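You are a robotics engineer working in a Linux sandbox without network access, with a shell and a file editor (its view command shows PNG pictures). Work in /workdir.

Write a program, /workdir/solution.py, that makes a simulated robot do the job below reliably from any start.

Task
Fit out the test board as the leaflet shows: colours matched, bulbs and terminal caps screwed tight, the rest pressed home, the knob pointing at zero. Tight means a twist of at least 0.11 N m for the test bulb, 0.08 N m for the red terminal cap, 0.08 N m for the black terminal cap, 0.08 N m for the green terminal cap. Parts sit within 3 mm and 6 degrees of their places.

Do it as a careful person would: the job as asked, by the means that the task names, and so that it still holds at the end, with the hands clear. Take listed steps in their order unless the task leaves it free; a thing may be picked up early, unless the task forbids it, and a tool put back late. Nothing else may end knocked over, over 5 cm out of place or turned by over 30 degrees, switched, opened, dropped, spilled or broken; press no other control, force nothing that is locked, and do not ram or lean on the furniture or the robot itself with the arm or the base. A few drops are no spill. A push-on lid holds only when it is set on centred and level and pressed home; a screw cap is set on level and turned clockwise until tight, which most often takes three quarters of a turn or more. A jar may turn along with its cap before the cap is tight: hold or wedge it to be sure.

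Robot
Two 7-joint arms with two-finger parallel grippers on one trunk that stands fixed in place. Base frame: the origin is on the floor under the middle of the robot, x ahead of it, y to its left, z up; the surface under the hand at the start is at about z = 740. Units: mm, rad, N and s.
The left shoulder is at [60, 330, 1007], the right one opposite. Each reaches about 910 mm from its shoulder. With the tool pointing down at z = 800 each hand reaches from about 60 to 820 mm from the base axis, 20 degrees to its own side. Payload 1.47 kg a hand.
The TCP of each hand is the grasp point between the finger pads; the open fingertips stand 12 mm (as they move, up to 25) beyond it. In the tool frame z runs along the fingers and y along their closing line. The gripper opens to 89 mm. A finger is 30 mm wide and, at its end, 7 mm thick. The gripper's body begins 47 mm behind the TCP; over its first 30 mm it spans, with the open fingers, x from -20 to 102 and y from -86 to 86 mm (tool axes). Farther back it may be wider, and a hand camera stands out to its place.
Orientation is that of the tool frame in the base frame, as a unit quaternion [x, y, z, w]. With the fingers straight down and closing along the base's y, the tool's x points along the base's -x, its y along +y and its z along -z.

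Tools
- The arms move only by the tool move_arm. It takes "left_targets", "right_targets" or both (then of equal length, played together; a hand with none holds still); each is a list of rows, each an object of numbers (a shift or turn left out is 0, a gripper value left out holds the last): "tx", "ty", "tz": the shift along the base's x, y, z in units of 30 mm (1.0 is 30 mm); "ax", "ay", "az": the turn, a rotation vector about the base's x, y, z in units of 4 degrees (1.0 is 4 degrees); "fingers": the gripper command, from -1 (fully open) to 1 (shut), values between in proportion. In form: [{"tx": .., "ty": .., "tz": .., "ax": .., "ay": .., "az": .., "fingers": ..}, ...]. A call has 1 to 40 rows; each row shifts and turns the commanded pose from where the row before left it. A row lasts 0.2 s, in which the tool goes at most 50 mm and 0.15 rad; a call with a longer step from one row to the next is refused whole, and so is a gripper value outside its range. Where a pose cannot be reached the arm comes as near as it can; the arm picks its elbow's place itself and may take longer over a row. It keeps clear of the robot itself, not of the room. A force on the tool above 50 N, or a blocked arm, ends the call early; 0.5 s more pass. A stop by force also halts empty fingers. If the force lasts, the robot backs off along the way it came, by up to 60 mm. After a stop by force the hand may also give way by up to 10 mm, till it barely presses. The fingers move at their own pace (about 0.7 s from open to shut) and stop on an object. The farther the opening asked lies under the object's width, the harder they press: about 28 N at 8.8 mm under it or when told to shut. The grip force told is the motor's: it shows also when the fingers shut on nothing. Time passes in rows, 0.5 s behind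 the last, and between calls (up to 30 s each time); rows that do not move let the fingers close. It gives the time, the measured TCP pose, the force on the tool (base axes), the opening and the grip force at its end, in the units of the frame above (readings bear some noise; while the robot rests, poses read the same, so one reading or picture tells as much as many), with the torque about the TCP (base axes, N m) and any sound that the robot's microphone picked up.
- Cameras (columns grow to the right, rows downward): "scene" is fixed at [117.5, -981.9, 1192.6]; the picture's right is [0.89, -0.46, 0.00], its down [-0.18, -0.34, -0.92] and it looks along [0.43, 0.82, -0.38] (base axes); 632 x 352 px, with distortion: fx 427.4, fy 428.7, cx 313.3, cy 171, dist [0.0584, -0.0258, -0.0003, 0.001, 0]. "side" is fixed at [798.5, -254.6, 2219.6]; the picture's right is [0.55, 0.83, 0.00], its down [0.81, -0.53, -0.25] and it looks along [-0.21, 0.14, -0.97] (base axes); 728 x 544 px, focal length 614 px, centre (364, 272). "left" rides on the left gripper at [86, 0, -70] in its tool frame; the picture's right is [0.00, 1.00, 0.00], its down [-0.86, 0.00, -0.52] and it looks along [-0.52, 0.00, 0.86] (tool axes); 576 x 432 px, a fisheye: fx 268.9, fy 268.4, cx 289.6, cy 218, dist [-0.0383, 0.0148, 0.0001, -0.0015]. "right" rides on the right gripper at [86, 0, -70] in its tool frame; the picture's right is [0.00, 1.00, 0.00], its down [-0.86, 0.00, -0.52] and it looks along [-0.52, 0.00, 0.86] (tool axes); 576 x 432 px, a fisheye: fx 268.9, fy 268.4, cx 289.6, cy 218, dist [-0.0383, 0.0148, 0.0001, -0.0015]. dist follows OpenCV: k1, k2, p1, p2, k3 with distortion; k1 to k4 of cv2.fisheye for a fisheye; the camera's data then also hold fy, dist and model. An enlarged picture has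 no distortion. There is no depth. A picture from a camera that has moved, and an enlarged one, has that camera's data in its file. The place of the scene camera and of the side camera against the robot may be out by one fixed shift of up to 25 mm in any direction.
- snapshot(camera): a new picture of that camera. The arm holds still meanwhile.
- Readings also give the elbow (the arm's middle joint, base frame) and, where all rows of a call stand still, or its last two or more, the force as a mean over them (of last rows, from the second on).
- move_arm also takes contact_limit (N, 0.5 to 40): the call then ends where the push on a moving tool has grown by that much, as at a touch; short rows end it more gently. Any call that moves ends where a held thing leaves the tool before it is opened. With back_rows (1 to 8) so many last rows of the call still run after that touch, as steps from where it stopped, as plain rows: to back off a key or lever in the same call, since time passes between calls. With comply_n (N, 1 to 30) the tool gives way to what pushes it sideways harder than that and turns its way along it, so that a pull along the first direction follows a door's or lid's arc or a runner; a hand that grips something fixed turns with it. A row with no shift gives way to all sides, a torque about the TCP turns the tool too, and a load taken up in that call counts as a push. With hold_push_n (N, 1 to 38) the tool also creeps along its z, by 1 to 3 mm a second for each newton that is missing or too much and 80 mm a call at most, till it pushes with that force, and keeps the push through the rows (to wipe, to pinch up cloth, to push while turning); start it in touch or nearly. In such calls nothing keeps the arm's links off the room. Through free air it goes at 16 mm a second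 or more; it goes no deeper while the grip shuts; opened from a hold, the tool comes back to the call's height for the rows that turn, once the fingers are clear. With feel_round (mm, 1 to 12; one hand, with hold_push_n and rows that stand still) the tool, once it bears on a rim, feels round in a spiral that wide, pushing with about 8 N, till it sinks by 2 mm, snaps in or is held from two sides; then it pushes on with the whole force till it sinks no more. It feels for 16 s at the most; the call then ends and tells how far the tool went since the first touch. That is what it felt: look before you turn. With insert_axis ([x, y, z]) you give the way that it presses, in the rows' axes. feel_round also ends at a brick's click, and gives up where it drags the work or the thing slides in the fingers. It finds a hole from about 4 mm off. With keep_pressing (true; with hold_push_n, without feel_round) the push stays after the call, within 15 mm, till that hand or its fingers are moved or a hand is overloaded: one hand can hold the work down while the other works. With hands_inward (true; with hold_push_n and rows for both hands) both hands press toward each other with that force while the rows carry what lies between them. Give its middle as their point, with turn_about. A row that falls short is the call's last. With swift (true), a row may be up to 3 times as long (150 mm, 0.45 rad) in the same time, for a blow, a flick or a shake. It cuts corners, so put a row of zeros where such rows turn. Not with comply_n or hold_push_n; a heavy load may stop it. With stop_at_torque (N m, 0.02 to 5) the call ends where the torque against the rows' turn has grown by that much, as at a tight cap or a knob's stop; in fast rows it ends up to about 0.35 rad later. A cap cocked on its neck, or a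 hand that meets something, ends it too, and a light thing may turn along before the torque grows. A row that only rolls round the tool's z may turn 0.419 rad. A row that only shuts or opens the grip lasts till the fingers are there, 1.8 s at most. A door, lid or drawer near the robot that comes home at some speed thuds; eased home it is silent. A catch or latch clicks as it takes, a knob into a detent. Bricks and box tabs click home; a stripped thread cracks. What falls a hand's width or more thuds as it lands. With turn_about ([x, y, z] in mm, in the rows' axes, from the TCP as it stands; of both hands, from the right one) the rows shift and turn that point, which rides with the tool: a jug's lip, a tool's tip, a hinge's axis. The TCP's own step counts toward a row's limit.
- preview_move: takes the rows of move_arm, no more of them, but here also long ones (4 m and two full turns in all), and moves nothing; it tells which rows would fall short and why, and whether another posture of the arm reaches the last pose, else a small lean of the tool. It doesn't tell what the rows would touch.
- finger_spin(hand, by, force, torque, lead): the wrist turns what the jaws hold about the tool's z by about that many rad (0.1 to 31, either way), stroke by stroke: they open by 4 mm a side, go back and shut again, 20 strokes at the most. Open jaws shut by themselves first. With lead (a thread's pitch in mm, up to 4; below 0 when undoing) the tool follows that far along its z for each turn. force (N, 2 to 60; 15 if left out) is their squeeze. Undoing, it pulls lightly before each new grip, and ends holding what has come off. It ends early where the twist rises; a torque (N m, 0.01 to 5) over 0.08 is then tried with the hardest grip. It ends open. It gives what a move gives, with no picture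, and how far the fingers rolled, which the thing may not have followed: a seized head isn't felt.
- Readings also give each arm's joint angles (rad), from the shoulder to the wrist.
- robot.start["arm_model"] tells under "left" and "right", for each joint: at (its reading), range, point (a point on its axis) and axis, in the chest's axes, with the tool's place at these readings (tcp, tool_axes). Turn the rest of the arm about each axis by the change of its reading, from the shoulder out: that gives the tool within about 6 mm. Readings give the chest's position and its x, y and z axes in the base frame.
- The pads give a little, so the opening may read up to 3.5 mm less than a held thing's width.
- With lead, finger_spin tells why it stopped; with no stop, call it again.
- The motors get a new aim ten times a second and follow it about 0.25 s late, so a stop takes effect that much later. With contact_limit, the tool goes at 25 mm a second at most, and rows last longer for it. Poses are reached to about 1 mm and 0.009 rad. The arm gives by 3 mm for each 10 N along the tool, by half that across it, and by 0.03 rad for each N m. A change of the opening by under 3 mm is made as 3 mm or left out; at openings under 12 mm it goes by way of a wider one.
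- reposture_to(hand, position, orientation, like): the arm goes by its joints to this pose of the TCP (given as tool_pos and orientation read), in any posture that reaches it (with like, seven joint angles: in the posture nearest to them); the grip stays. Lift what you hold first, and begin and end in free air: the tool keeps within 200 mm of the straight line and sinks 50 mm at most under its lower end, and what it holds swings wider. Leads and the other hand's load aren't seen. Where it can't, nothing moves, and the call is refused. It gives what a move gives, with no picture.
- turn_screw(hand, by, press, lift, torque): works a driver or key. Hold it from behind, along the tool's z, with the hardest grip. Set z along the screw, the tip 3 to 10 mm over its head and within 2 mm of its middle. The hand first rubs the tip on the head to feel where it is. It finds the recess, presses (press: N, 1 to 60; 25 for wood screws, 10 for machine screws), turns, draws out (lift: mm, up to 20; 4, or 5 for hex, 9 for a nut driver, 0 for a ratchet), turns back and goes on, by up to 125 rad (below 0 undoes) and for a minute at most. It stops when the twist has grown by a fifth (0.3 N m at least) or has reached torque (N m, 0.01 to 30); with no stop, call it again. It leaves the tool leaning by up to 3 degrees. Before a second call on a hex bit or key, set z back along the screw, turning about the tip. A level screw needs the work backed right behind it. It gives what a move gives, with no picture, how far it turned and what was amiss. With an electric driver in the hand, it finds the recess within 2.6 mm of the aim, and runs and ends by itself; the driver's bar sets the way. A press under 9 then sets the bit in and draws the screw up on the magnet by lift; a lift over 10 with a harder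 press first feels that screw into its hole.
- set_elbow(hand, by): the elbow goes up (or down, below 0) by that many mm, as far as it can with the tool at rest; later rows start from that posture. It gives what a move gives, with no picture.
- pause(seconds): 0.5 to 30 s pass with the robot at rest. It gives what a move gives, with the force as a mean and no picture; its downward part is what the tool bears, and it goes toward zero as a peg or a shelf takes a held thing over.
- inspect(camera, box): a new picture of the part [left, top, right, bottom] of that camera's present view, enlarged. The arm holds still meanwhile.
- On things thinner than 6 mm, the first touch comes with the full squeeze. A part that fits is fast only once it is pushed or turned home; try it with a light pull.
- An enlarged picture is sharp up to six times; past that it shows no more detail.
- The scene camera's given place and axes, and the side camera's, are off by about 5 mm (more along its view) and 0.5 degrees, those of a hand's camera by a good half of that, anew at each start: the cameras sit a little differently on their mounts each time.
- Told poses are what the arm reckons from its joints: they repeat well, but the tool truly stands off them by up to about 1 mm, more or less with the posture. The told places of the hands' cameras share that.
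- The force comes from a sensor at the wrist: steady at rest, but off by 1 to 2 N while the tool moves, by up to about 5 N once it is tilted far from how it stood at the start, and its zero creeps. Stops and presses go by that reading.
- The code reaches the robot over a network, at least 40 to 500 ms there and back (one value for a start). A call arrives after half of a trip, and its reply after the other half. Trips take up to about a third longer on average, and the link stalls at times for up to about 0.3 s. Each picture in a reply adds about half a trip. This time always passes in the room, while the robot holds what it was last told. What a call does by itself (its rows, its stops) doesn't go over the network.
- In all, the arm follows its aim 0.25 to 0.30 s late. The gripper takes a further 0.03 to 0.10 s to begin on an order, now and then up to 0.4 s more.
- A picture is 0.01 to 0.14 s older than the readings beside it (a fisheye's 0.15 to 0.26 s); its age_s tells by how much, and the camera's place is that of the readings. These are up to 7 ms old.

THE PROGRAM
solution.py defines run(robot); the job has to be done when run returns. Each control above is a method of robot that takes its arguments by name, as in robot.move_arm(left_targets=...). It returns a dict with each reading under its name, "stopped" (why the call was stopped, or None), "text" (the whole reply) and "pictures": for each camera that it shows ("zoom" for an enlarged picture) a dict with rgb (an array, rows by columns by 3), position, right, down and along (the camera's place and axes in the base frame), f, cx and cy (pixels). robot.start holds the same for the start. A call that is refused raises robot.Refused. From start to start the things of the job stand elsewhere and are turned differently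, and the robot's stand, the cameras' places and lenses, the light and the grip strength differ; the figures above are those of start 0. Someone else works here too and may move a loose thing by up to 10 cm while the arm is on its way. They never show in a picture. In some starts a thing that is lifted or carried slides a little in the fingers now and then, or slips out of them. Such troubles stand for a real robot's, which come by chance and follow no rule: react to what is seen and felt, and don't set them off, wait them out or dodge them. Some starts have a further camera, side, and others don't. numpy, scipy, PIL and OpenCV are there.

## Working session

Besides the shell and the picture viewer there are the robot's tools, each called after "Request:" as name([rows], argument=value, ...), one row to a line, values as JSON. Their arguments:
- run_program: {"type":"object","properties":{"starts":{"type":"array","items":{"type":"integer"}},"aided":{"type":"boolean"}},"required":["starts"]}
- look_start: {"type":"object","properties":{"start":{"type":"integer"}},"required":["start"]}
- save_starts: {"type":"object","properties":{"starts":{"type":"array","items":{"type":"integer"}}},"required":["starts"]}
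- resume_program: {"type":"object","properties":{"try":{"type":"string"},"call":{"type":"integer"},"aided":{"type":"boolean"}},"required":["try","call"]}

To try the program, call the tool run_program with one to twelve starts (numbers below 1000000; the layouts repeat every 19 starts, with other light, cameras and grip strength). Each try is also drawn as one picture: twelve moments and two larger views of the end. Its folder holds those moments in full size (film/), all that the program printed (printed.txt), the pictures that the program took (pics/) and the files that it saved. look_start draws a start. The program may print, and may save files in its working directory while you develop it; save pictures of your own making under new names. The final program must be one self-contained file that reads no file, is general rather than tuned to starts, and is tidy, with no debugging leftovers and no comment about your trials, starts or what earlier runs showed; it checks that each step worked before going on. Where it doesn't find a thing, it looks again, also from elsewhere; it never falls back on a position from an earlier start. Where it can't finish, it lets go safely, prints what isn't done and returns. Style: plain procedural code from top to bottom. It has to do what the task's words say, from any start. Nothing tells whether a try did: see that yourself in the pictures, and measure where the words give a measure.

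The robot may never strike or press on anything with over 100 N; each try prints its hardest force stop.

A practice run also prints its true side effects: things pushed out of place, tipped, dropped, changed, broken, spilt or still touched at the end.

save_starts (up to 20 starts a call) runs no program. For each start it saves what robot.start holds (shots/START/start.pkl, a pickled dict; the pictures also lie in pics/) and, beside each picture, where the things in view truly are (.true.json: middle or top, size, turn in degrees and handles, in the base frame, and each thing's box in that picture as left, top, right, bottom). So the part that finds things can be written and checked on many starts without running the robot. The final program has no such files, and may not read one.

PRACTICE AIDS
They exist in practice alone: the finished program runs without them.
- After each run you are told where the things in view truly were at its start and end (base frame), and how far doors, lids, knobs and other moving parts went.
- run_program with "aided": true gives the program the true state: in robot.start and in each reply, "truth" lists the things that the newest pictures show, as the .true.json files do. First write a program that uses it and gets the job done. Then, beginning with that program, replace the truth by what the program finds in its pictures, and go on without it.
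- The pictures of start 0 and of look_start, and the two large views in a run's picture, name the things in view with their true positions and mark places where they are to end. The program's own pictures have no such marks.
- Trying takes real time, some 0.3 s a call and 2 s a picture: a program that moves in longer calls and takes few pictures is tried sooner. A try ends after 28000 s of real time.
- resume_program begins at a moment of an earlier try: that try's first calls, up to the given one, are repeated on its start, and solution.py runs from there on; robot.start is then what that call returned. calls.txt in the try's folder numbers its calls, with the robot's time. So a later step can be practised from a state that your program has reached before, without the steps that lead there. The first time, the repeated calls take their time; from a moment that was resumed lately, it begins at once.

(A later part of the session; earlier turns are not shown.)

```bash
cd /workdir && cat dev/src/h_plan.py
```

```text
# ---------------------------------------------------------------- choosing grasps and places
# A grasp's use is "axial" (from the top, ready to set the part in), "side" (by the shank, camera toward the
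# pins, ready to pass it on) or "carry" (anyhow, only to lay it elsewhere). A grip is a part's pose in the tool frame.

STANDOFF = 65.0
SIDEWAYS = frame(-Z, -X)
FROM_ABOVE = frame(X, -Z)
LENGTHWISE = frame(Y, -X)
FINGER_ROOM = ((18, 4, 0), (12, 2, 3), (14, 0, 6), (7, 2, 9), (5, 0, 16))  # spare opening, margin, cost


def gripped(kind, tips):
    """The grip and the opening when the middle of the fingertips has this pose in the part's frame."""
    x, y, z = apply(inverse(tips), kind.points).T
    y = y[(np.abs(x) < 15) & (z < 0) & (z > -40)]
    y = y if len(y) > 2 else np.zeros(1)
    return inverse(tips @ shift([0, (y.max() + y.min()) / 2, -tip(np.ptp(y))])), np.ptp(y)


def facing(kind, place, direction):
    """The roll about a part's axis, as far as its shape is the same, that turns its x toward a direction."""
    x, y, _ = direction @ place[:3, :3]
    degrees = np.degrees(np.arctan2(y, x))
    return turn(Z, degrees if kind.round else 180 * round(degrees / 180))


def squared(part):
    """A part's pose with x up if it lies, and ahead if it stands."""
    return part.pose @ facing(part.kind, part.pose, Z if abs(part.pose[2, 2]) < 0.9 else X)


def attitudes(kind, use):
    """Orientations of the tool in a part's frame, each with a cost."""
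    rolls = [turn(Z, roll) for roll in range(0, 360, 12 if kind.round else 180 if use == "side" else 90)]
    if use == "axial":
        return [(0, roll @ FROM_ABOVE) for roll in rolls]
    if use == "side":
        return [(6 + abs(pitch) / 2, roll @ SIDEWAYS @ turn(Y, pitch)) for roll in rolls for pitch in (0, -10, 10)]
    return ([(0, roll @ SIDEWAYS @ turn(Y, pitch)) for roll in rolls for pitch in range(0, 360, 12)]
            + [(20 if kind is BULB else 8, turn(Z, roll) @ LENGTHWISE @ turn(Z, flip))
               for roll in range(0, 360, 12) for flip in (0, 180) if kind.family != "lens"])


def footholds(kind, use, attitude):
    """Poses of the fingertips in a part's frame, each with a cost, the cheapest first."""
    if use == "axial":
        return [(rise, shift((kind.hold + rise) * Z) @ attitude) for rise in (0, 2.5, 5)]
    heights = [kind.shank - 15] if use == "side" else kind.waists
    spots = product(enumerate(heights), (0,) if use == "side" else (0, -7, 7, -11.5, 11.5), (9, 6.5, 4.4, 3))
    return sorted(((2 * k + abs(across) / 3 + 12 / depth, shift(height * Z) @ attitude @ shift([across, 0, depth]))
                   for (k, height), across, depth in spots), key=lambda foothold: foothold[0])


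def finger_room(place, width):
    """The cost and the opening with which the fingers can come to a pose and shut there, or None."""
    shut = apply(place, pad_points(round(width))) - 1.2 * Z
    if free(shut, 0):
        for spare, margin, cost in FINGER_ROOM:
            if free(shut, margin) and free(apply(place, hand_points(round(width + spare))) - 1.2 * Z, margin):
                return cost, min(width + spare, OPEN)
    return None


def effort(hand, place, before):
    """How hard it is for an arm to work at a pose, coming from the one before it; None if it cannot."""
    q = posture(hand, place)
    if q is None or posture(hand, before, q) is None or not fits(hand, place, q, PALM_POINTS, 4):
        return None
    return 4 * strain(q) + 2 * max(1.3 - q[3], 0) + 0.2 * abs(q[6])


def grasps(hand, part, use):
    """Yields the grasps of one use with which a hand can take a part, the more upright ones first."""
    own, options = squared(part), []
    for cost, attitude in attitudes(part.kind, use):
        _, closing, along = (own @ attitude)[2, :3]
        tilt, skew = np.degrees(np.arccos(np.clip(-along, -1, 1))), np.degrees(np.arcsin(min(abs(closing), 1)))
        if tilt < 62 and skew < 36:
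            options.append((cost + tilt / 4 + skew / 3, attitude))
    for cost, attitude in sorted(options, key=lambda option: option[0]):
        if posture(hand, pose((own @ attitude)[:3, :3], middle(part)) @ shift(-25 * Z)) is None:
            continue
        best = None
        for extra, tips in footholds(part.kind, use, attitude):
            if (best is None or cost + extra < best.cost) and apply(own @ tips, [15 * X, -15 * X])[:, 2].min() > world.table + 1.2:
                grip, width = gripped(part.kind, tips)
                tried = any(close(own @ inverse(grip), failed, 5, 8) for failed in world.failed_grasps)
                room = None if tried or width < 8 else finger_room(own @ inverse(grip), width)
                if room is not None and (best is None or cost + extra + room[0] < best.cost):
                    best = SimpleNamespace(part=part, hand=hand, use=use, tool=inverse(grip), width=width,
                                           gap=room[1], cost=cost + extra + room[0])
        if best is not None:
            place = own @ best.tool
            work = effort(hand, place, place @ shift(-STANDOFF * Z))
            if work is not None:
                best.cost += work
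                yield best


def grip_of(grasp):
    return inverse(squared(grasp.part) @ grasp.tool) @ grasp.part.pose


def next_seat(kind):
    return world.board @ next(seat for step_kind, seat in world.steps + STEPS if step_kind is kind)


def seating(kind, hand, grip, width):
    """The cost and the part's pose for the easiest way to bring a part so gripped to its seat, or None."""
    options = []
    for roll in range(0, 360, {"knob": 360, "bulb": 30, "lens": 30, "cap": 30}.get(kind.family, 180)):
        seat = next_seat(kind) @ turn(Z, roll)
        place = seat @ inverse(grip)
        room, work = finger_room(place, width), effort(hand, place, shift(50 * Z) @ place)
        if room is not None and work is not None:
            options.append((room[0] + work, seat))
    return min(options, key=lambda option: option[0], default=None)


def setting_hands(kind):
    """The hands that can set a part in once it has been passed to them, with the cost."""
    grip, width = gripped(kind, shift((kind.shank + 2.5) * Z) @ FROM_ABOVE)
    ways = {hand: seating(kind, hand, grip, width) for hand in HANDS}
    return {hand: way[0] for hand, way in ways.items() if way is not None}


def direct_grasp(part, setters):
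    """The best grasp that brings a part to its seat without laying it down again, or None."""
    options = []
    for hand, cost in setters.items():
        options += [(cost + grasp.cost, grasp) for grasp in islice(grasps(OTHER[hand], part, "side"), 3)]
        for grasp in islice(grasps(hand, part, "axial"), 30):
            way = seating(part.kind, hand, grip_of(grasp), grasp.width)
            if way is not None:
                options.append((way[0] + grasp.cost, grasp))
    return min(options, key=lambda option: option[0], default=(0, None))[1]


def clearings(kind, near):
    """Bare spots on the table, the roomy ones that both arms reach first."""
    bare = (world.heights[0] < world.table + 0.5) & footprint(world.table_top)
    room = CELL * cv2.distanceTransform(np.uint8(bare), cv2.DIST_L2, 5)[::7, ::7].ravel()
    spots = MAP_CORNER + CELL * np.indices(MAP_SHAPE)[:, ::7, ::7].reshape(2, -1).T
    reach = np.max([np.linalg.norm(spots - SHOULDER[hand][:2], axis=1) for hand in HANDS], axis=0)
    edge = spots[:, 0] - world.table_top[:, 0].min()
    cost = (np.maximum(kind.radius + 25 - room, 0) + np.maximum(reach - 620, 0) / 4 + np.maximum(65 - edge, 0) / 2
            + np.linalg.norm(spots - near[:2], axis=1) / 100)
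    chosen = []
    for k in np.argsort(cost + 1000 * (room < 0.6 * kind.radius + 12))[:600]:
        if all(np.linalg.norm(spots[k] - spot) > 25 for spot in chosen):
            chosen.append(spots[k])
    return chosen[:40]


def better_place(kind, hand, grip, width, near):
    """A pose on the bare table where a hand can lay a part so gripped and from where it can go to its seat."""
    setters, best = setting_hands(kind), None
    toward_wrist = facing(kind, grip, -Z)
    ways = [turn(Y, kind.lying) @ turn(Z, 180) @ inverse(toward_wrist)] + [np.eye(4)] * bool(kind.small)
    for count, spot in enumerate(clearings(kind, near)):
        if best is not None and best[0] < 12 + 2 * count:
            break
        for attitude, yaw in product(ways, range(0, 360, 30)):
            rest_pose = laid(kind, turn(Z, yaw) @ attitude, spot, world.table)
            place = rest_pose @ inverse(grip)
            if place[2, 2] > -0.4 or not free(apply(rest_pose, kind.points[::3]) + 0.5 * Z, 8):
                continue
            room = finger_room(shift(0.5 * Z) @ place, width)
            work = None if room is None else effort(hand, place, shift(45 * Z) @ place)
            onward = None if work is None else direct_grasp(SimpleNamespace(kind=kind, pose=rest_pose), setters)
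            if onward is not None and (best is None or count + room[0] + work + onward.cost < best[0]):
                best = count + room[0] + work + onward.cost, rest_pose
    return None if best is None else best[1]


def any_place(kind, hand, grip, near):
    """A pose on the bare table where a hand that points straight down can leave a part so gripped."""
    for spot in clearings(kind, near):
        own = laid(kind, frame([*(spot - SHOULDER[hand][:2]), 0], -Z) @ grip, spot, world.table)
        if effort(hand, own @ inverse(grip), shift(45 * Z) @ own @ inverse(grip)) is not None:
            return own
    raise Setback("there is no place to lay the " + kind.name)


def carrying_grasp(part):
    """The best grasp with which a part can be moved to a better place, or None."""
    options = [grasp for hand in HANDS for grasp in islice(grasps(hand, part, "carry"), 12)]
    for grasp in sorted(options, key=lambda grasp: grasp.cost)[:8]:
        if better_place(part.kind, grasp.hand, grip_of(grasp), grasp.width, middle(part)) is not None:
            return grasp
    return None


def loose_parts(kind=None):
    return [part for part in world.parts if part.pose is not None and not part.done and (kind is None or part.kind is kind)]


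def best_grasp(part, setters):
    """The best grasp of a part: one that leads straight to its seat, unless moving it first is much easier."""
    direct = direct_grasp(part, setters)
    carrying = carrying_grasp(part) if direct is None or direct.cost > 20 else None
    if carrying is not None:
        carrying.cost += 18
    return min(filter(None, (direct, carrying)), key=lambda grasp: grasp.cost, default=None)


def choose_grasp(kind):
    """The grasp with which to go on: of a part of this kind if at all possible, else of one that is in its way."""
    wanted, options = loose_parts(kind), []
    redraw(wanted)
    setters = setting_hands(kind)
    for part in wanted:
        redraw([part])
        options.append(best_grasp(part, setters))
    if any(options):
        return min(filter(None, options), key=lambda grasp: grasp.cost)
    for part, neighbour in product(wanted, loose_parts()):
        if neighbour is not part and np.linalg.norm(middle(part) - middle(neighbour)) < 130:
            redraw([part, neighbour])
            if best_grasp(part, setters):
                redraw([neighbour])
                grasp = carrying_grasp(neighbour)
                if grasp is not None:
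                    return grasp
    return None
```

```bash
cd /workdir && cat dev/src/i_work.py
```

```text
# ---------------------------------------------------------------- keeping track of the parts

def missing_kinds():
    return [kind for kind in KINDS for _ in range(sum(k is kind for k, _ in world.steps) - len(loose_parts(kind)))]


def forget(part):
    world.parts = [other for other in world.parts if other is not part]
    world.held = {hand: None if held is part else held for hand, held in world.held.items()}
    redraw()


def lose(part, spot, why):
    """Gives up what is known of a part; the surroundings of the spot will be looked at next."""
    forget(part)
    world.to_look_at.append(np.r_[spot[:2], world.table])
    raise Setback("the " + part.kind.name + " " + why)


def take_stock(views):
    """Brings the list of loose parts up to date with new views."""
    views = [view for view in views if view is not None]
    for part in loose_parts():
        showing = views_of([view for view in views if shows(view, middle(part), part.kind.radius)], middle(part), 0)
        if len(showing) > 1:
            place, fit = settle(part, showing)
            log("  stock", part.kind.name, middle(part), part.fit, fit, apart(place, part.pose))  #DBG
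            if fit < 0.7 * min(part.fit, 1):
                forget(part)
    world.parts += detect(views, missing_kinds(), world.parts)
    redraw()


def look_round(spot):
    take_stock([look(spot, 190, 330, lean - Z) for lean in (0.25 * Y, -0.25 * Y, -0.25 * X)])


# ---------------------------------------------------------------- picking up and laying down

def withdraw(hand, vector):
    """Moves a hand straight out of a tight spot. After a push the arm may need to be told twice."""
    goal = shift(vector) @ tool(hand)
    if straight(hand, goal, 15) is None and not close(tool(hand), goal, 4, 5):
        straight(hand, goal, 15)


def shuts_on(hand, width):
    return -4.5 < set_fingers(hand, 0) - width < 2.5


def take(hand, part, own, grip_pose, use):
    """Notes that a hand, meant to be at grip_pose, has shut on a part whose pose was own; the pads centre it."""
    off = apply(inverse(tool(hand)), grip_pose[:3, 3]) * [1, 0, 1]
    part.grip[hand] = shift(off) @ inverse(grip_pose) @ own
    part.pose, part.use, part.width = None, use, opening(hand)
    world.held[hand] = part
    redraw()


def check_held(hand):
    part = world.held[hand]
    if opening(hand) < min(part.width - 6, 5):
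        lose(part, tool(hand)[:3, 3], "slipped out of the fingers")


def check_grip(hand, cameras):
    """Measures how a part sits in a hand with the cameras of these hands. One alone only tells of a clear slide."""
    part, place, both = world.held[hand], tool(hand), len(cameras) > 1
    kind, grip = part.kind, part.grip[hand]
    views = [photo(camera, apply(place @ grip, kind.middle), kind.radius + 12) for camera in cameras]
    check_held(hand)
    points, sights = apply(grip, kind.points), [(view, place) for view in views]
    pinched = points[(np.abs(points[:, 0]) < 15) & (points[:, 2] < tip(part.width))]
    downward = unit(-place[2, :3] * [1, 0, 1] + 0.01 * Z)
    axes = frame(np.cross(Y, downward), downward, pinched.mean(0) * [1, 0, 1] if len(pinched) else tip(part.width) * Z)
    measured, fit = refine(kind, grip, sights, axes, (2 if both else 0.4, 0.5, 2.5, 0.7, 3, 0.7))
    if fit < 0.9:
        wider = refine(kind, grip, sights, axes, (5 if both else 1, 0.5, 6, 1, 12, 1))
        measured, fit = wider if wider[1] > fit + 0.08 else (measured, fit)
    if both and kind.family == "capacitor":
        measured = inverse(place) @ find_pins(kind, place @ measured, views)
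    change = apply(measured, kind.bottom * Z) - apply(grip, kind.bottom * Z)
    slid = np.linalg.norm(change) > 2 or measured[:3, 2] @ grip[:3, 2] < np.cos(np.radians(6))
    log("  grip", kind.name, hand, len(cameras), "fit", fit, "foot moved", change, "turned", np.degrees(twist(grip, measured)), "SLID" * bool(slid))  #DBG
    event("grip", kind=kind.name, views=[v.number for v in views], before=tool(hand) @ grip, pose=tool(hand) @ measured, fit=fit)  #DBG
    if fit > 0.5 and (both or slid):
        part.grip[hand] = measured
        if measured[:3, 2] @ grip[:3, 2] < 0:
            part.use = "carry"
            raise Setback("the " + kind.name + " is held the wrong way round")


def recognise(part, view):
    """Checks in a close view that a part lies where it was, and corrects its pose."""
    place, fit = settle(part, [view])
    log("  hover", part.kind.name, "fit", part.fit, fit, "moved", apply(place, part.kind.middle) - middle(part), np.degrees(twist(part.pose, place)))  #DBG
    event("hover", kind=part.kind.name, views=[view.number], before=part.pose, pose=place, fit=fit)  #DBG
    if fit < 0.55:
        lose(part, middle(part), "is not where it was")
    part.pose = aim_pointer(place, view) if part.kind is KNOB else place


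def pick_up(grasp):
    part, hand, planned = grasp.part, grasp.hand, squared(grasp.part)
    log("PICK", part.kind.name, hand, grasp.use, middle(part), "cost", float(grasp.cost), "z", (planned @ grasp.tool)[:3, 2], "w", float(grasp.width), float(grasp.gap))  #DBG
    redraw()
    travel(hand, planned @ grasp.tool @ shift(-STANDOFF * Z), grasp.gap)
    recognise(part, photo(hand, middle(part), part.kind.radius + 20))
    place = part.pose @ facing(part.kind, part.pose, planned[:3, 0]) @ grasp.tool
    redraw([part])
    room = finger_room(place, grasp.width)
    if room is None or not close(place, planned @ grasp.tool, 15, 15):
        raise Setback("the " + part.kind.name + " has to be taken otherwise")
    if abs(room[1] - opening(hand)) > 2:
        set_fingers(hand, room[1])
    if approach(hand, place, place[:3, 2]) > 2.5 or not shuts_on(hand, grasp.width):
        world.failed_grasps.append(place)
        set_fingers(hand, room[1])
        withdraw(hand, -STANDOFF * place[:3, 2])
        lose(part, middle(part), "could not be gripped")
    take(hand, part, part.pose, place, grasp.use)
    withdraw(hand, 60 * Z)
    check_held(hand)


def let_go(hand, gap, own):
    """Opens a hand; its part then has the given pose."""
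    world.held[hand].pose, world.held[hand] = own, None
    set_fingers(hand, gap)
    redraw()


def put_down(hand):
    """Lays a hand's part on the bare table, where it is easy to take again."""
    part = world.held[hand]
    check_grip(hand, [hand])
    own = None if part.setbacks > 4 else better_place(part.kind, hand, part.grip[hand], part.width, tool(hand)[:3, 3])
    if own is None:
        own = any_place(part.kind, hand, part.grip[hand], tool(hand)[:3, 3])
    log("PUT", part.kind.name, hand, own[:3, 3], "z", (own @ inverse(part.grip[hand]))[:3, 2])  #DBG
    travel(hand, shift(45 * Z) @ own @ inverse(part.grip[hand]))
    check_grip(hand, [hand])
    lowest = apply(tool(hand) @ part.grip[hand], part.kind.corners)[:, 2].min()
    place = shift((world.table - lowest - 2) * Z) @ tool(hand)
    short = approach(hand, place, -Z, limit=4, slowly=7)
    check_held(hand)
    if short > 10:
        withdraw(hand, 50 * Z)
        raise Setback("something is in the way of the " + part.kind.name)
    let_go(hand, part.width + 16, own)
    withdraw(hand, 25 * Z - 45 * place[:3, 2])


# ---------------------------------------------------------------- from hand to hand

MEETING = np.array([430.0, 0, 915])


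def presented(giver):
    """A held part's pose in its hand, rolled so that its x points where the hand that holds it sideways is."""
    part = world.held[giver]
    return part.grip[giver] @ facing(part.kind, part.grip[giver], -Z if part.use == "side" else X)


def receiving(giver):
    """The tool pose and opening with which the other hand takes a part, clear of the giver's fingers."""
    part, own = world.held[giver], presented(giver)
    pads = apply(inverse(own), pad_points(round(part.width)))
    taken = pads[np.abs(pads[:, 0]) < 18, 2]
    if part.use == "side":
        tips = shift(taken.max(initial=part.kind.hold - 2.5) * Z + 2.5 * Z) @ FROM_ABOVE
    else:
        tips = shift(taken.min(initial=part.kind.shank + 2.5) * Z - 17.5 * Z) @ SIDEWAYS @ shift(4.4 * Z)
    grip, width = gripped(part.kind, tips)
    return tool(giver) @ own @ inverse(grip), width


def present(giver):
    """Brings both hands together, at right angles, and measures the grip with both cameras."""
    side = SIDE[giver if world.held[giver].use == "side" else OTHER[giver]]
    travel(giver, frame([0, side, 1], [0, -side, 1], MEETING) @ inverse(presented(giver)))
    check_held(giver)
    place, width = receiving(giver)
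    travel(OTHER[giver], place @ shift(-80 * Z), max(width + 18, 40))
    check_grip(giver, [giver, OTHER[giver]])
    world.held[giver].shown = True


def hand_over(giver):
    """Passes a part from a hand that holds it sideways to one that takes it from the top, or back."""
    part, taker = world.held[giver], OTHER[giver]
    log("PASS", part.kind.name, giver, part.use)  #DBG
    present(giver)
    place, width = receiving(giver)
    own, given_width = tool(giver) @ part.grip[giver], part.width
    if width < 8 or approach(taker, place, place[:3, 2]) > 2.5 or not shuts_on(taker, width):
        set_fingers(taker, width + 18)
        withdraw(taker, -80 * place[:3, 2])
        raise Setback("the " + part.kind.name + " could not be passed on")
    take(taker, part, own, place, "axial" if part.use == "side" else "side")
    let_go(giver, given_width + 20, None)
    withdraw(giver, -70 * tool(giver)[:3, 2])
    check_grip(taker, [taker, giver])


# ---------------------------------------------------------------- setting parts in

PITCH = {"bulb": 3.6, "cap": 1.0}
TWIST = {"bulb": 0.15, "cap": 0.12}
PUSH = {"fuse": 24, "capacitor": 24, "link": 12, "knob": 8, "lens": 6, "bulb": 5, "cap": 5}  # with the part in the grip
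GIVE_UP, GIVE_OUT = 0.85, 0.27  # mm by which an arm gives for each newton that it bears


def height_over(hand, seat):
    return (tool(hand) @ world.held[hand].grip[hand] - seat)[2, 3]


def force_on(hand):
    return np.array(world.readings[hand + "_ft_force"])


def nudge(hand, vector, **options):
    row = dict(zip(("tx", "ty", "tz"), (np.asarray(vector) / 30).tolist()))
    call("move_arm", **{hand + "_targets": [row, {}, {}]}, **options)


def snapped():
    """Whether something has snapped in, and has not popped out again."""
    return [sound for sound in world.sounds if sound in ("snap", "pop")][-1:] == ["snap"]


def sink(hand, goal, force, pinned=False):
    """Pushes a hand down step by step till it is as low as a point, bears with this force or something snaps.

    The hand keeps over the point till it first bears, and from then on gives way sideways, unless it is pinned.
    """
    zero, aim = force_on(hand), tool(hand)[:3, 3]
    inward = unit((SHOULDER[hand] - goal) * [1, 1, 0])
    push, lean, guided, world.sounds = 0 * Z, 0.0, False, []
    for _ in range(24):
        bearing, miss = pinned or push[2] > 1.5, goal - tool(hand)[:3, 3]
        guided = not pinned and (guided or bearing)
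        stride = min(4 if bearing else 2.5, GIVE_UP * (force + 2 - push[2]))
        more_lean = bearing * GIVE_OUT * (push[2] + stride / GIVE_UP) - lean
        aside = more_lean * inward + (0.2 * push * bearing + 0.7 * miss * (not guided)) * [1, 1, 0]
        if push[2] < 26:
            nudge(hand, aside - stride * Z)
        else:
            nudge(hand, aside, hold_push_n=min(push[2] + 8, 38))
        aim, lean, push = aim + aside - stride * Z, lean + more_lean, force_on(hand) - zero
        log("     sink", float(stride), tool(hand)[:3, 3] - goal, "F", push, world.sounds)  #DBG
        if push[2] > force or tool(hand)[2, 3] < goal[2] or snapped():
            break
    nudge(hand, np.clip(tool(hand)[:3, 3] - aim, -15, 42))
    log("     eased", tool(hand)[:3, 3] - goal, "F", force_on(hand) - zero, world.sounds)  #DBG


def lead_in(hand, seat, height):
    """Sets a held part on its seat and brings it down below a height, feeling for the way if it must."""
    part = world.held[hand]
    kind, place = part.kind, seat @ inverse(part.grip[hand])
    approach(hand, shift((kind.rim + 3) * Z) @ place, -Z)
    log("  over", (tool(hand) - place)[:3, 3])  #DBG
    sink(hand, place[:3, 3] - 2.5 * Z, PUSH[kind.family])
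    if not snapped() and height_over(hand, seat) > height:
        nudge(hand, 0 * Z, hold_push_n=10, feel_round=3 if kind.small else 2, insert_axis=[0, 0, -1])
        log("  felt", (tool(hand) - place)[:3, 3], world.sounds)  #DBG
        if not snapped() and PUSH[kind.family] > 12:
            sink(hand, np.r_[tool(hand)[:2, 3], place[2, 3] - 2.5], PUSH[kind.family])
    if not snapped():
        check_grip(hand, [hand])
        if height_over(hand, seat) > height:
            withdraw(hand, 45 * Z)
            part.shown = False
            raise Setback("the " + kind.name + " did not go in")


def touch_top(hand, kind, seat):
    """Feels for a part's top with the shut fingertips. Gives their place on it when it is home."""
    on_top = frame(tool(hand)[:3, 0], -Z, seat[:3, 3] + (kind.top + tip(0) + 0.4) * Z)
    straight(hand, shift((kind.rim + 6) * Z) @ on_top, 15)
    set_fingers(hand, 0)
    approach(hand, shift(-5 * Z) @ on_top, -Z, limit=4, slowly=kind.rim + 6)
    log("  touch at", float((tool(hand) - on_top)[2, 3]), world.sounds)  #DBG
    return on_top[:3, 3]


def press_home(hand, kind, seat):
    """Presses a part home unless it has snapped in already. Gives whether it is fast at its proper height."""
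    home = touch_top(hand, kind, seat)
    if not snapped() and tool(hand)[2, 3] > home[2] - 3:
        sink(hand, home - 3 * Z, 36, pinned=True)
    return snapped() and abs(tool(hand)[2, 3] - home[2]) < 2


def screw_tight(hand, kind, seat):
    """Screws a part down. Gives whether it got tight at its proper height."""
    for _ in range(3):
        reply = call("finger_spin", hand=hand, by=22, force=15, torque=TWIST[kind.family], lead=PITCH[kind.family])
        if "rose to the torque" in reply["text"]:
            home = touch_top(hand, kind, seat)
            return abs(tool(hand)[2, 3] - home[2]) < 2
    return False


def turn_to_zero(hand, seat):
    """Turns the knob till its pointer is seen to stand at zero. Gives whether it does."""
    for _ in range(4):
        set_fingers(hand, 50)
        error = twist(aim_pointer(seat, photo(hand, apply(seat, KNOB.middle), KNOB.radius + 12)), seat)[2]
        log("  pointer off", float(np.degrees(error)))  #DBG
        if abs(error) < np.radians(3):
            return True
        place = frame(tool(hand)[:3, 0], -Z, apply(seat, (KNOB.hold + tip(32)) * Z))
        approach(hand, place, -Z)
        set_fingers(hand, 0)
        follow(hand, between(tool(hand), tool(hand) @ turn(Z, -np.degrees(error)), 5), stop_at_torque=0.2)
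        set_fingers(hand, 50)
        withdraw(hand, 50 * Z)
    return False


def set_in(hand):
    """Brings a part held from the top to its seat and makes it fast there."""
    part = world.held[hand]
    kind = part.kind
    way = seating(kind, hand, part.grip[hand], part.width)
    if way is None:
        part.setbacks += 2
        raise Setback("the " + kind.name + " cannot be set in as it is held")
    seat = way[1]
    log("SET", kind.name, hand, seat[:3, 3], "cost", float(way[0]))  #DBG
    travel(hand, shift(45 * Z) @ seat @ inverse(part.grip[hand]))
    check_grip(hand, [hand])
    room = finger_room(seat @ inverse(part.grip[hand]), part.width)
    gap = part.width + 8 if room is None else room[1]
    lead_in(hand, seat, kind.rim - (4 if kind.family in PITCH else 2.5))
    if kind.family in PITCH:
        on_axis = frame(tool(hand)[:3, 0], -Z, [*(tool(hand) @ part.grip[hand])[:2, 3], tool(hand)[2, 3]])
        let_go(hand, gap, seat)
        straight(hand, on_axis, 3)
        part.done = screw_tight(hand, kind, seat)
    else:
        let_go(hand, gap, seat)
        part.done = press_home(hand, kind, seat)
    withdraw(hand, 40 * Z)
    if not part.done:
        lose(part, seat[:3, 3], "is not fast in its seat")
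    if kind is KNOB and not turn_to_zero(hand, seat):
        world.not_done.append("the knob's pointer")
    set_fingers(hand, 60)  #DBG
    view = photo(hand, middle(part), part.kind.radius + 15)  #DBG
    place, fit = refine(part.kind, seat, [(view, np.eye(4))], seat, (0.5, 0.5, 3, 1, 1, 2))  #DBG
    place = aim_pointer(place, view) if part.kind is KNOB else place  #DBG
    log("  seated", part.kind.name, fit, (place - seat)[:3, 3], np.degrees(twist(seat, place)))  #DBG
    event("seated", kind=part.kind.name, views=[view.number], before=seat, pose=place, fit=fit)  #DBG


# ---------------------------------------------------------------- the job

def advance(kind):
    """Takes the next step toward having a part of this kind in its seat. Gives whether it is there."""
    hand = next((hand for hand in HANDS if world.held[hand] is not None), None)
    if hand is not None:
        part = world.held[hand]
        check_held(hand)
        unwanted = part.kind is not kind or part.use == "carry" or part.setbacks > 2
        if unwanted and (part.use != "axial" or part.kind.small or part.setbacks > 4):
            put_down(hand)
            part.setbacks = 0
        elif unwanted or part.use == "side":
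            hand_over(hand)
        elif not part.shown and (part.kind.family == "capacitor" or part.setbacks > 0):
            present(hand)
        else:
            set_in(hand)
            return True
    elif world.to_look_at:
        look_round(world.to_look_at.pop())
    elif not loose_parts(kind):
        raise Setback("no " + kind.name + " was found")
    else:
        grasp = choose_grasp(kind)
        if grasp is None:
            part = loose_parts(kind)[0]
            lose(part, middle(part), "cannot be reached")
        grasp.part.shown = False
        pick_up(grasp)
    return False


def fit_part(kind):
    """Works at one step of the leaflet until it is done or has gone wrong too often."""
    setbacks = 0
    for _ in range(60):
        try:
            if advance(kind):
                return True
        except Setback as setback:
            print("Setback:", setback)
            log("SETBACK", setback)  #DBG
            setbacks += 1
            for part in world.held.values():
                if part is not None:
                    part.setbacks += 1
            if setbacks > 8:
                break
    return False


def run(robot):
    begin(robot)
    take_stock(get_bearings())
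    while world.steps:
        if not fit_part(world.steps[0][0]):
            world.not_done.append(world.steps[0][0].name)
        world.steps.pop(0)
    for hand in HANDS:
        rest(hand)
    print("Not done: " + ", ".join(world.not_done) if world.not_done else "The board is fitted out.")
```

```bash
cd /workdir && cat dev/src/e_scene.py dev/src/f_fit.py
```

```text
# ---------------------------------------------------------------- colours

# Bounds of log(red / green), log(green / blue) and log brightness.
COLOURS = {"table": ((0.2, 0.56), (-0.05, 0.23), (0, 9)),
           "cream": ((-0.06, 0.12), (0.09, 0.3), (4.7, 9)),
           "wood": ((0.06, 0.42), (0.24, 0.7), (0, 9)),
           "black": ((-0.16, 0.19), (-0.16, 0.19), (0, 4.9)),
           "white": ((-0.15, 0.18), (-0.15, 0.18), (4.55, 9)),
           "metal": ((-0.16, 0.2), (-0.16, 0.19), (0, 9)),
           "brass": ((-0.05, 0.55), (0.24, 2), (0, 9)),
           "red": ((0.56, 3), (-0.1, 0.42), (0, 9)),
           "orange": ((0.12, 1.2), (0.4, 3), (0, 9)),
           "yellow": ((-0.15, 0.24), (0.43, 3), (0, 9)),
           "green": ((-3, -0.22), (0.15, 2), (0, 9)),
           "blue": ((-2, -0.1), (-2, -0.12), (0, 9))}
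TABLE_TONE = (0.37, 0.09)


def tones(view, rgb):
    red, green, blue = np.moveaxis(np.log(rgb[..., :3] + np.float32(4)), -1, 0)
    cast = world.cast[view.hand]
    return np.stack([red - green - cast[0], green - blue - cast[1], (red + green + blue) / 3], -1)


def likeness(tone, colour):
    """From 1, well within the colour's bounds, to -1, well outside them."""
    low, high = np.float32(COLOURS[colour]).T
    inside = np.minimum(tone - low, high - tone) / np.float32([0.05, 0.05, 0.15])
    return np.clip(np.minimum(np.minimum(inside[..., 0], inside[..., 1]), inside[..., 2]), -1, 1)


def balance_colours(views):
    """Measures each camera's colour cast on the table top."""
    for hand in HANDS:
        world.cast[hand] = (0.0, 0.0)
        tone = np.vstack([tones(v, v.rgb[::8, ::8]).reshape(-1, 3) for v in views if v.hand == hand])
        world.cast[hand] = (np.median(tone[likeness(tone, "table") > 0, :2], axis=0) - TABLE_TONE).tolist()


def overhead(view, image, corner, shape, step, level):
    """A view's image laid onto a level grid whose rows run along x; NaN where it shows nothing."""
    lens = np.array([[view.f, 0, view.centre[0]], [0, view.f, view.centre[1]], [0, 0, 1]])
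    grid = np.array([[0, step, corner[0]], [step, 0, corner[1]], [0, 0, level], [0, 0, 1]])
    return cv2.warpPerspective(np.float32(image), lens @ inverse(eye(view))[:3] @ grid, shape[::-1],
                               flags=cv2.INTER_LINEAR | cv2.WARP_INVERSE_MAP, borderValue=(np.nan,) * 4)


def mosaic(views, images, level, combine=np.add):
    """The views' images over the whole map: their mean, or their least or greatest; -1 where none shows."""
    total, count = np.zeros(MAP_SHAPE, np.float32), np.zeros(MAP_SHAPE, np.float32)
    for view, image in zip(views, images):
        layer = overhead(view, image, MAP_CORNER, MAP_SHAPE, CELL, level)
        shown = np.isfinite(layer)
        total = np.where(shown, np.where(count > 0, combine(total, layer), layer), total)
        count += shown
    return np.where(count > 0, total / (np.maximum(count, 1) if combine is np.add else 1), -1)


def colour_mosaic(views, colour, level, combine=np.add):
    return mosaic(views, (likeness(tones(v, v.rgb), colour) for v in views), level, combine)


def patches(mask, least_area):
    """The connected patches of a map, largest first, each as its points' x and y."""
    count, labels, stats, _ = cv2.connectedComponentsWithStats(np.uint8(mask))
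    return [np.float32(MAP_CORNER + CELL * np.argwhere(labels == k))
            for k in sorted(range(1, count), key=lambda k: -stats[k, 4]) if stats[k, 4] * CELL ** 2 >= least_area]


def paint(image, points, value):
    """Fills the convex hull of points given as column and row."""
    hull = cv2.convexHull(np.int32(np.clip(points, -8000, 8000) * 16))
    return cv2.fillConvexPoly(image, hull, value, shift=4)


def footprint(points):
    return paint(np.zeros(MAP_SHAPE, np.uint8), (points[:, 1::-1] - MAP_CORNER[::-1]) / CELL, 1) > 0


def opened(mask, size):
    return cv2.morphologyEx(np.uint8(mask), cv2.MORPH_OPEN, np.ones((size, size))) > 0


# ---------------------------------------------------------------- the board and the cameras

def find_board(views):
    """Roughly: where a cream rectangle of the board's size fits best."""
    cream = np.float32(colour_mosaic(views, "cream", world.table + BOARD_HEIGHT))
    best = -np.inf
    for yaw in range(-20, 21, 2):
        pattern = np.zeros((200, 240), np.float32)
        for grow, value in ((14, -1), (0, 1)):
            corners = apply(turn(Z, yaw), box((-108 - grow, 108 + grow), (-178 - grow, 178 + grow), (0,)))
            paint(pattern, corners[:, 1::-1] / CELL + [120, 100], value)
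        score = cv2.matchTemplate(cream, pattern, cv2.TM_CCORR)
        if score.max() > best:
            best, spot = score.max(), np.unravel_index(score.argmax(), score.shape)
            middle = MAP_CORNER + CELL * np.add(spot, [100, 120])
            world.board = shift([*middle, world.table + BOARD_HEIGHT]) @ turn(Z, yaw)


def peak(score):
    """Where a map is highest, to a fraction of a cell."""
    i, j = np.add(np.unravel_index(score[1:-1, 1:-1].argmax(), np.subtract(score.shape, 2)), 1)
    return [i, j] + np.clip([(a - c) / (2 * min(a + c - 2 * b, -1e-9))
                             for a, b, c in (score[i - 1:i + 2, j], score[i, j - 1:j + 2])], -1, 1)


def find_holes(view, reach):
    """The board's empty holes in a view, as their numbers and pixels."""
    step, places, scores = 0.25, apply(world.board, HOLES), {}
    pattern = -np.float32(np.clip(2.2 - step * np.hypot(*np.mgrid[-18:19, -18:19]), 0, 0.4))
    count = int(reach / step)
    grey = view.rgb.mean(2)
    for number, place in enumerate(places):
        patch = overhead(view, grey, place[:2] - step * (count + 18), (2 * count + 37,) * 2, step, place[2])
        if np.isfinite(patch).all():
            scores[number] = cv2.matchTemplate(patch, pattern, cv2.TM_CCOEFF_NORMED)
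    if len(scores) < 8:
        return [], []
    near = np.hypot(*(np.moveaxis(np.indices((2 * count + 1,) * 2), 0, -1) - peak(sum(scores.values()))).T).T < 8
    numbers = [n for n, score in scores.items() if score[near].max() > 0.6]
    spots = [places[n] + [*(step * (peak(np.where(near, scores[n], -1)) - count)), 0] for n in numbers]
    return numbers, project(view, np.reshape(spots, (-1, 3)))


def small_move(change):
    """The pose for three shifts in mm and a rotation vector in degrees."""
    return pose(Rotation.from_rotvec(np.radians(change[3:])).as_matrix(), change[:3])


def true_up(views):
    """Fits the board's pose and the cameras' mounting errors to the holes; the arms may stand a little off."""
    rough, values = world.board, np.zeros(16)
    for reach in (10, 4):
        seen = [(view, *find_holes(view, reach)) for view in views]
        seen = [sight for sight in seen if len(sight[1]) >= 8]
        if min(sum(sight[0].hand == hand for sight in seen) for hand in HANDS) < 2:
            return False

        def misfit(values):
            world.board = rough @ small_move(np.r_[values[:3], 0, 0, values[3]])
            world.mount_error = {"left": small_move(values[4:10]), "right": small_move(values[10:16])}
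            pixels = [(project(view, apply(world.board, HOLES[numbers]) + off) - spots).ravel() / 0.4
                      for (view, numbers, spots), off in zip(seen, values[16:].reshape(-1, 3))]
            return np.concatenate(pixels + [values[16:] / 0.4, values[2:3] / 0.7,
                                            values[4:16] / np.tile([3, 3, 3, 0.4, 0.4, 0.4], 2)])

        fit = least_squares(misfit, np.r_[values[:16], np.zeros(3 * len(seen))], loss="soft_l1", max_nfev=30)
        values, error = fit.x, np.median(np.abs(misfit(fit.x)))
        log("true_up", len(seen), sum(len(s[1]) for s in seen), error, world.board[:3, 3], values[3:16], np.abs(values[16:]).max())  #DBG
    world.table = world.board[2, 3] - BOARD_HEIGHT
    return error < 1.5


# ---------------------------------------------------------------- the other fixtures

RACK_HEIGHT = 16.0
LEAFLET_HEIGHT = 275.0
LEAFLET_SLOPE = 2.2


def prism(corners, low, high):
    return np.array([(x, y, z) for x, y in corners for z in (low, high)])


def find_leaflet(views, on_table):
    """The ends of the leaflet's foot: the straight near edge of the large white patch, left end last."""
    white = colour_mosaic(views, "white", world.table, np.maximum) > 0
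    bare = colour_mosaic(views, "table", world.table, np.maximum) > 0
    x = MAP_CORNER[0] + CELL * np.arange(MAP_SHAPE[0])[:, None]
    found = patches(opened(white & ~bare & on_table & (x > world.board[0, 3] + 120), 5), 15000)
    if not found:
        return None
    front = np.array([(found[0][found[0][:, 1] == y, 0].min(), y) for y in np.unique(found[0][:, 1])])
    lines = [np.polyfit(*front[[k, k + 40]].T[::-1], 1) for k in range(0, len(front) - 40, 3)]
    on_line = max((np.abs(np.polyval(line, front[:, 1]) - front[:, 0]) < 3 for line in lines), key=np.sum)
    line = np.polyfit(*front[on_line].T[::-1], 1)
    return np.array([[np.polyval(line, y), y, world.table] for y in front[on_line, 1][[0, -1]]])


def map_fixtures(views):
    """Finds the table's edges, the racks and the leaflet, and draws them and the board into the map of heights."""
    table = patches(opened(colour_mosaic(views, "table", world.table) > 0.3, 5), 3000)
    (near, right), (far, left) = np.percentile(np.vstack(table), [0.02, 99.98], axis=0)
    world.table_top = box((near, far), (right, left), (world.table,))
    on_table = footprint(world.table_top)
    world.clutter = [apply(world.board, body) for body in BOARD_BODIES]
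    rim = footprint(apply(world.board, box((-121, 121), (-191, 191), (0,))))
    wood = ~opened(colour_mosaic(views, "wood", world.table + RACK_HEIGHT - 1) < 0.4, 5)
    world.racks = []
    ground = np.moveaxis(np.indices(MAP_SHAPE), 0, -1) * CELL + MAP_CORNER
    fixtures = np.where(ground[..., 0] > far - 10, world.table + 900, world.table)
    foot = find_leaflet(views, on_table)
    if foot is not None:
        along, width = unit(foot[1] - foot[0]), np.linalg.norm(foot[1] - foot[0])
        leaflet = frame(np.cross(along, Z), Z, foot[0])
        back, across = np.moveaxis((ground - foot[0, :2]) @ leaflet[:2, :2], -1, 0)
        covered = (back > -2) & (across > -4) & (across < width + 4)
        rise = np.clip(LEAFLET_SLOPE * (back + 4), 0, LEAFLET_HEIGHT)
        fixtures = np.maximum(fixtures, world.table + covered * rise)
        sheet = [(-2, 0), (LEAFLET_HEIGHT / LEAFLET_SLOPE, LEAFLET_HEIGHT), (230, LEAFLET_HEIGHT), (230, 0)]
        world.clutter.append(apply(leaflet, [(x, y, z) for x, z in sheet for y in (-4, width + 4)]))
        wood &= ~covered
    for patch in patches(opened(wood & on_table & ~rim, 15), 4000):
        world.racks.append(prism(cv2.boxPoints(cv2.minAreaRect(patch)), world.table, world.table + RACK_HEIGHT))
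    for body in world.clutter[:len(BOARD_BODIES)] + world.racks:
        fixtures = np.maximum(fixtures, footprint(body) * body[:, 2].max())
    world.fixtures = np.float32(fixtures)
    log("table", near, far, right, left, "leaflet", None if foot is None else foot[:, :2].ravel(), "racks", [np.r_[r.mean(0)[:2], np.ptp(r, axis=0)[:2]] for r in world.racks])  #DBG
    redraw()


def get_bearings():
    """Surveys the table, finds the board, trues up the cameras on it and maps the fixtures. Gives the views."""
    views = survey()
    balance_colours(views)
    find_board(views)
    map_fixtures(views)
    close_ups = []
    for distance in (200, 250):
        holes = apply(world.board, HOLES.mean(0))
        for hand in HANDS[::-1]:
            outward = unit((holes - SHOULDER[hand]) * [1, 1, 0])
            for yaw, lean in ((-110, 0 * Z), (-40, 0.5 * np.cross(outward, Z)), (0, 0.5 * outward), (110, 0 * Z)):
                close_ups.append(look(holes, 105, distance, lean - Z, [hand], yaw))
            rest(hand)
        if true_up(views + [view for view in close_ups if view is not None]):
            map_fixtures(views)
            return views
    raise Setback("the board was not found")


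# ---------------------------------------------------------------- fitting a part's edges to pictures

PROFILE_STEP = 0.2
ROLLS = np.arange(-90, 90, 2)


def hidden(points, camera, body):
    """Which points a convex solid hides from a camera, all in the solid's frame."""
    height = points @ body.planes[:, :3].T + body.planes[:, 3] + 0.05
    rate = (camera - points) @ body.planes[:, :3].T + 1e-9
    crossing = -height / rate
    return np.where(rate < 0, crossing, 0).max(1) < np.where(rate > 0, crossing, 1).min(1)


def visible_edges(kind, place, view):
    """The numbers of the edge samples that a view shows, and which of those lie on a solid's outline."""
    edges, camera = kind.edges, eye(view)[:3, 3]
    local = apply(inverse(place), camera)
    facing = np.einsum("nfk,nk->nf", edges.faces, local - edges.points) > 0
    rim = facing[:, 0] != facing[:, 1]
    crease = facing.all(1) & ((edges.faces[:, 0] * edges.faces[:, 1]).sum(1) < 0.75)
    chosen = np.flatnonzero(rim | crease)
    for number, body in enumerate(kind.solids):
        chosen = chosen[(edges.solid[chosen] == number) | ~hidden(edges.points[chosen], local, body)]
    for hand_pose, width in view.hands.values():
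        if np.linalg.norm(hand_pose[:3, 3] - place[:3, 3]) < 200:
            for body in finger_solids(width):
                points = apply(inverse(hand_pose) @ place, edges.points[chosen])
                chosen = chosen[~hidden(points, apply(inverse(hand_pose), camera), body)]
    pixels = project(view, apply(place, edges.points[chosen]))
    chosen = chosen[((pixels > 4) & (pixels < np.array(view.rgb.shape[1::-1]) - 5)).all(1)]
    return chosen, rim[chosen]


def edge_profiles(kind, place, view, axes, reach):
    """For each visible edge sample: how it moves across its edge for small moves about the axes,
    how much the picture looks like that edge at each distance across, and its weight."""
    chosen, rim = visible_edges(kind, place, view)
    count = int(reach / PROFILE_STEP)
    if len(chosen) < 5:
        return np.zeros((0, 6)), np.zeros((0, 2 * count + 1)), np.zeros(0)
    edges = kind.edges
    points = apply(place, edges.points[chosen])
    pixels = project(view, points)
    scale = view.f / apply(inverse(eye(view)), points)[:, 2:]
    along = project(view, apply(place, edges.points[chosen] + edges.along[chosen])) - pixels
    weight = edges.length[chosen] * np.minimum(np.linalg.norm(along / scale, axis=1), 1)
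    along = unit(along)
    across = along[:, ::-1] * [1, -1]
    outward = project(view, apply(place, edges.points[chosen] + edges.faces[chosen].sum(1))) - pixels
    across *= np.where((across * outward).sum(1, keepdims=True) < 0, -1, 1)
    moves = [project(view, apply(axes @ small_move(change) @ inverse(axes), points)) - pixels for change in np.eye(6)]
    slopes = np.einsum("jnk,nk->nj", moves, across / scale)

    blur = max(0.2 * float(np.median(scale)), 0.8)
    smooth = cv2.GaussianBlur(np.float32(view.rgb), (0, 0), blur)
    line = pixels[:, None] + PROFILE_STEP * np.arange(-count, count + 1)[:, None] * (scale * across)[:, None]

    def tone_at(offset):
        where = np.float32(line + offset[:, None])
        return tones(view, cv2.remap(smooth, where, None, cv2.INTER_LINEAR, borderMode=cv2.BORDER_REPLICATE))

    sharp, skew = (np.linalg.norm((tone_at(blur * way) - tone_at(-blur * way)) * [1.5, 1.5, 1], axis=-1)
                   for way in (across, along))
    crest = sharp / (cv2.dilate(sharp, np.ones((1, 7))) + 1e-6)
    score = crest ** 2 * sharp ** 2 / (sharp ** 2 + 2 * skew ** 2 + 0.07 ** 2)
    tone = tone_at(0 * across)
    step_out = np.r_[np.ones(7), 0, -np.ones(7)][None] / 14
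    for number, body in enumerate(kind.solids):
        own = rim & (edges.solid[chosen] == number)
        if own.any():
            score[own] += cv2.filter2D(np.float64(likeness(tone[own], body.colour)), -1, step_out)
        if body.colour != kind.colour:
            weight[own] *= 1.5
    return slopes, score, weight


def refine(kind, place, sights, axes, spread):
    """The pose near this one whose edges fit the pictures best, and how well they fit.

    Each sight is a view and the pose, in that view, of the frame in which place and axes are given.
    The spread tells how far the pose may be off along and about the axes, in mm and degrees.
    """
    random = np.random.default_rng(0)
    spread, total, fit = np.array(spread, float), np.zeros(6), 0.0
    for share in (1, 0.5, 0.2):
        reach = min(2.5 * share * (spread[:3].max() + spread[3:].max() / 3), 12) + 2
        slopes, score, weight = (np.concatenate(a) for a in zip(*(
            edge_profiles(kind, base @ place, view, base @ axes, reach) for view, base in sights)))
        if weight.sum() < 15:
            return place, 0.0
        weight, rows = weight / weight.sum(), np.arange(len(weight))
        mean, scatter = np.zeros(6), np.diag(spread * share)
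        for softness in (0.6, 0.5, 0.4, 0.3, 0.3, 0.2, 0.2, 0.15):
            soft = cv2.GaussianBlur(score, (21, 1), softness * (0.5 + share) / PROFILE_STEP)
            trials = mean + random.standard_normal((900 if softness == 0.6 else 250, 6)) @ scatter.T
            columns = np.clip((trials @ slopes.T / PROFILE_STEP + soft.shape[1] / 2).astype(int), 0, soft.shape[1] - 1)
            fits_of_trials = soft[rows, columns] @ weight
            best = np.argsort(0.008 * (((total + trials) / spread) ** 2).sum(1) - fits_of_trials)[:25]
            scatter = np.linalg.cholesky(1.3 * np.cov(trials[best].T) + np.diag((0.01 * spread) ** 2))
            mean, fit = trials[best[:12]].mean(0), fits_of_trials[best[:12]].mean()
        place, total = axes @ small_move(mean) @ inverse(axes) @ place, total + mean
    return place, float(fit)


def pin_scores(kind, place, view):
    """For each of the ROLLS of a capacitor: how much a view shows thin things just where its pins would be."""
    foot = apply(place, -4 * Z)
    zoom = 4 * apply(inverse(eye(view)), foot)[2] / view.f
    corner = project(view, foot) * zoom - 64
    crop = cv2.warpAffine(view.rgb, np.column_stack([zoom * np.eye(2), -corner]), (128, 128), borderMode=cv2.BORDER_REPLICATE)
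    crop = cv2.GaussianBlur(crop, (0, 0), 0.8)
    odd = np.linalg.norm(tones(view, crop) - tones(view, cv2.medianBlur(crop, 35)), axis=-1)
    odd = np.float32(odd / (odd + 0.12))
    behind, scores = apply(inverse(place), eye(view)[:3, 3])[2] > 0, []
    for roll in ROLLS:
        body, *two_pins = (project(view, apply(place @ turn(Z, roll), s.points)) * zoom - corner - 4 for s in kind.solids)
        mask = paint(paint(np.zeros((120, 120), np.float32), two_pins[0], 1), two_pins[1], 1)
        if behind:
            paint(mask, body, 0)
        pattern = mask - cv2.GaussianBlur(mask, (0, 0), 6)
        scores.append((cv2.matchTemplate(odd, pattern, cv2.TM_CCORR).max() - 0.04 * mask.sum()) / 16)
    return np.array(scores)


def find_pins(kind, place, views):
    """A capacitor's pose rolled, and turned end for end if need be, so that its pins are where the views show them."""
    ends = [place, place @ shift(kind.top * Z) @ turn(X, 180)]
    scores = np.array([sum(pin_scores(kind, end, view) for view in views) for end in ends])
    end, roll = np.unravel_index((scores + [[1], [0]]).argmax(), scores.shape)
    log("    pins", scores.max(1), ROLLS[roll])  #DBG
    return ends[end] @ turn(Z, ROLLS[roll])


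def aim_pointer(place, view):
    """The knob's pose turned about its axis so that its x follows the white line on its top."""
    x, y = np.mgrid[-14.5:14.6:0.25, -14.5:14.6:0.25]
    top = np.stack([x, y, np.full(x.shape, KNOB.top)], -1)
    grey = cv2.remap(np.float32(view.rgb.mean(2)), np.float32(project(view, apply(place, top))), None, cv2.INTER_LINEAR)
    grey, spots = grey[np.hypot(x, y) < 14.5], top[np.hypot(x, y) < 14.5]
    line = spots[grey > (np.median(grey) + np.percentile(grey, 98)) / 2]
    along = np.linalg.eigh(np.cov(line.T))[1][:, -1]
    return place @ frame(along * np.sign(along @ line.mean(0)), Z)
```

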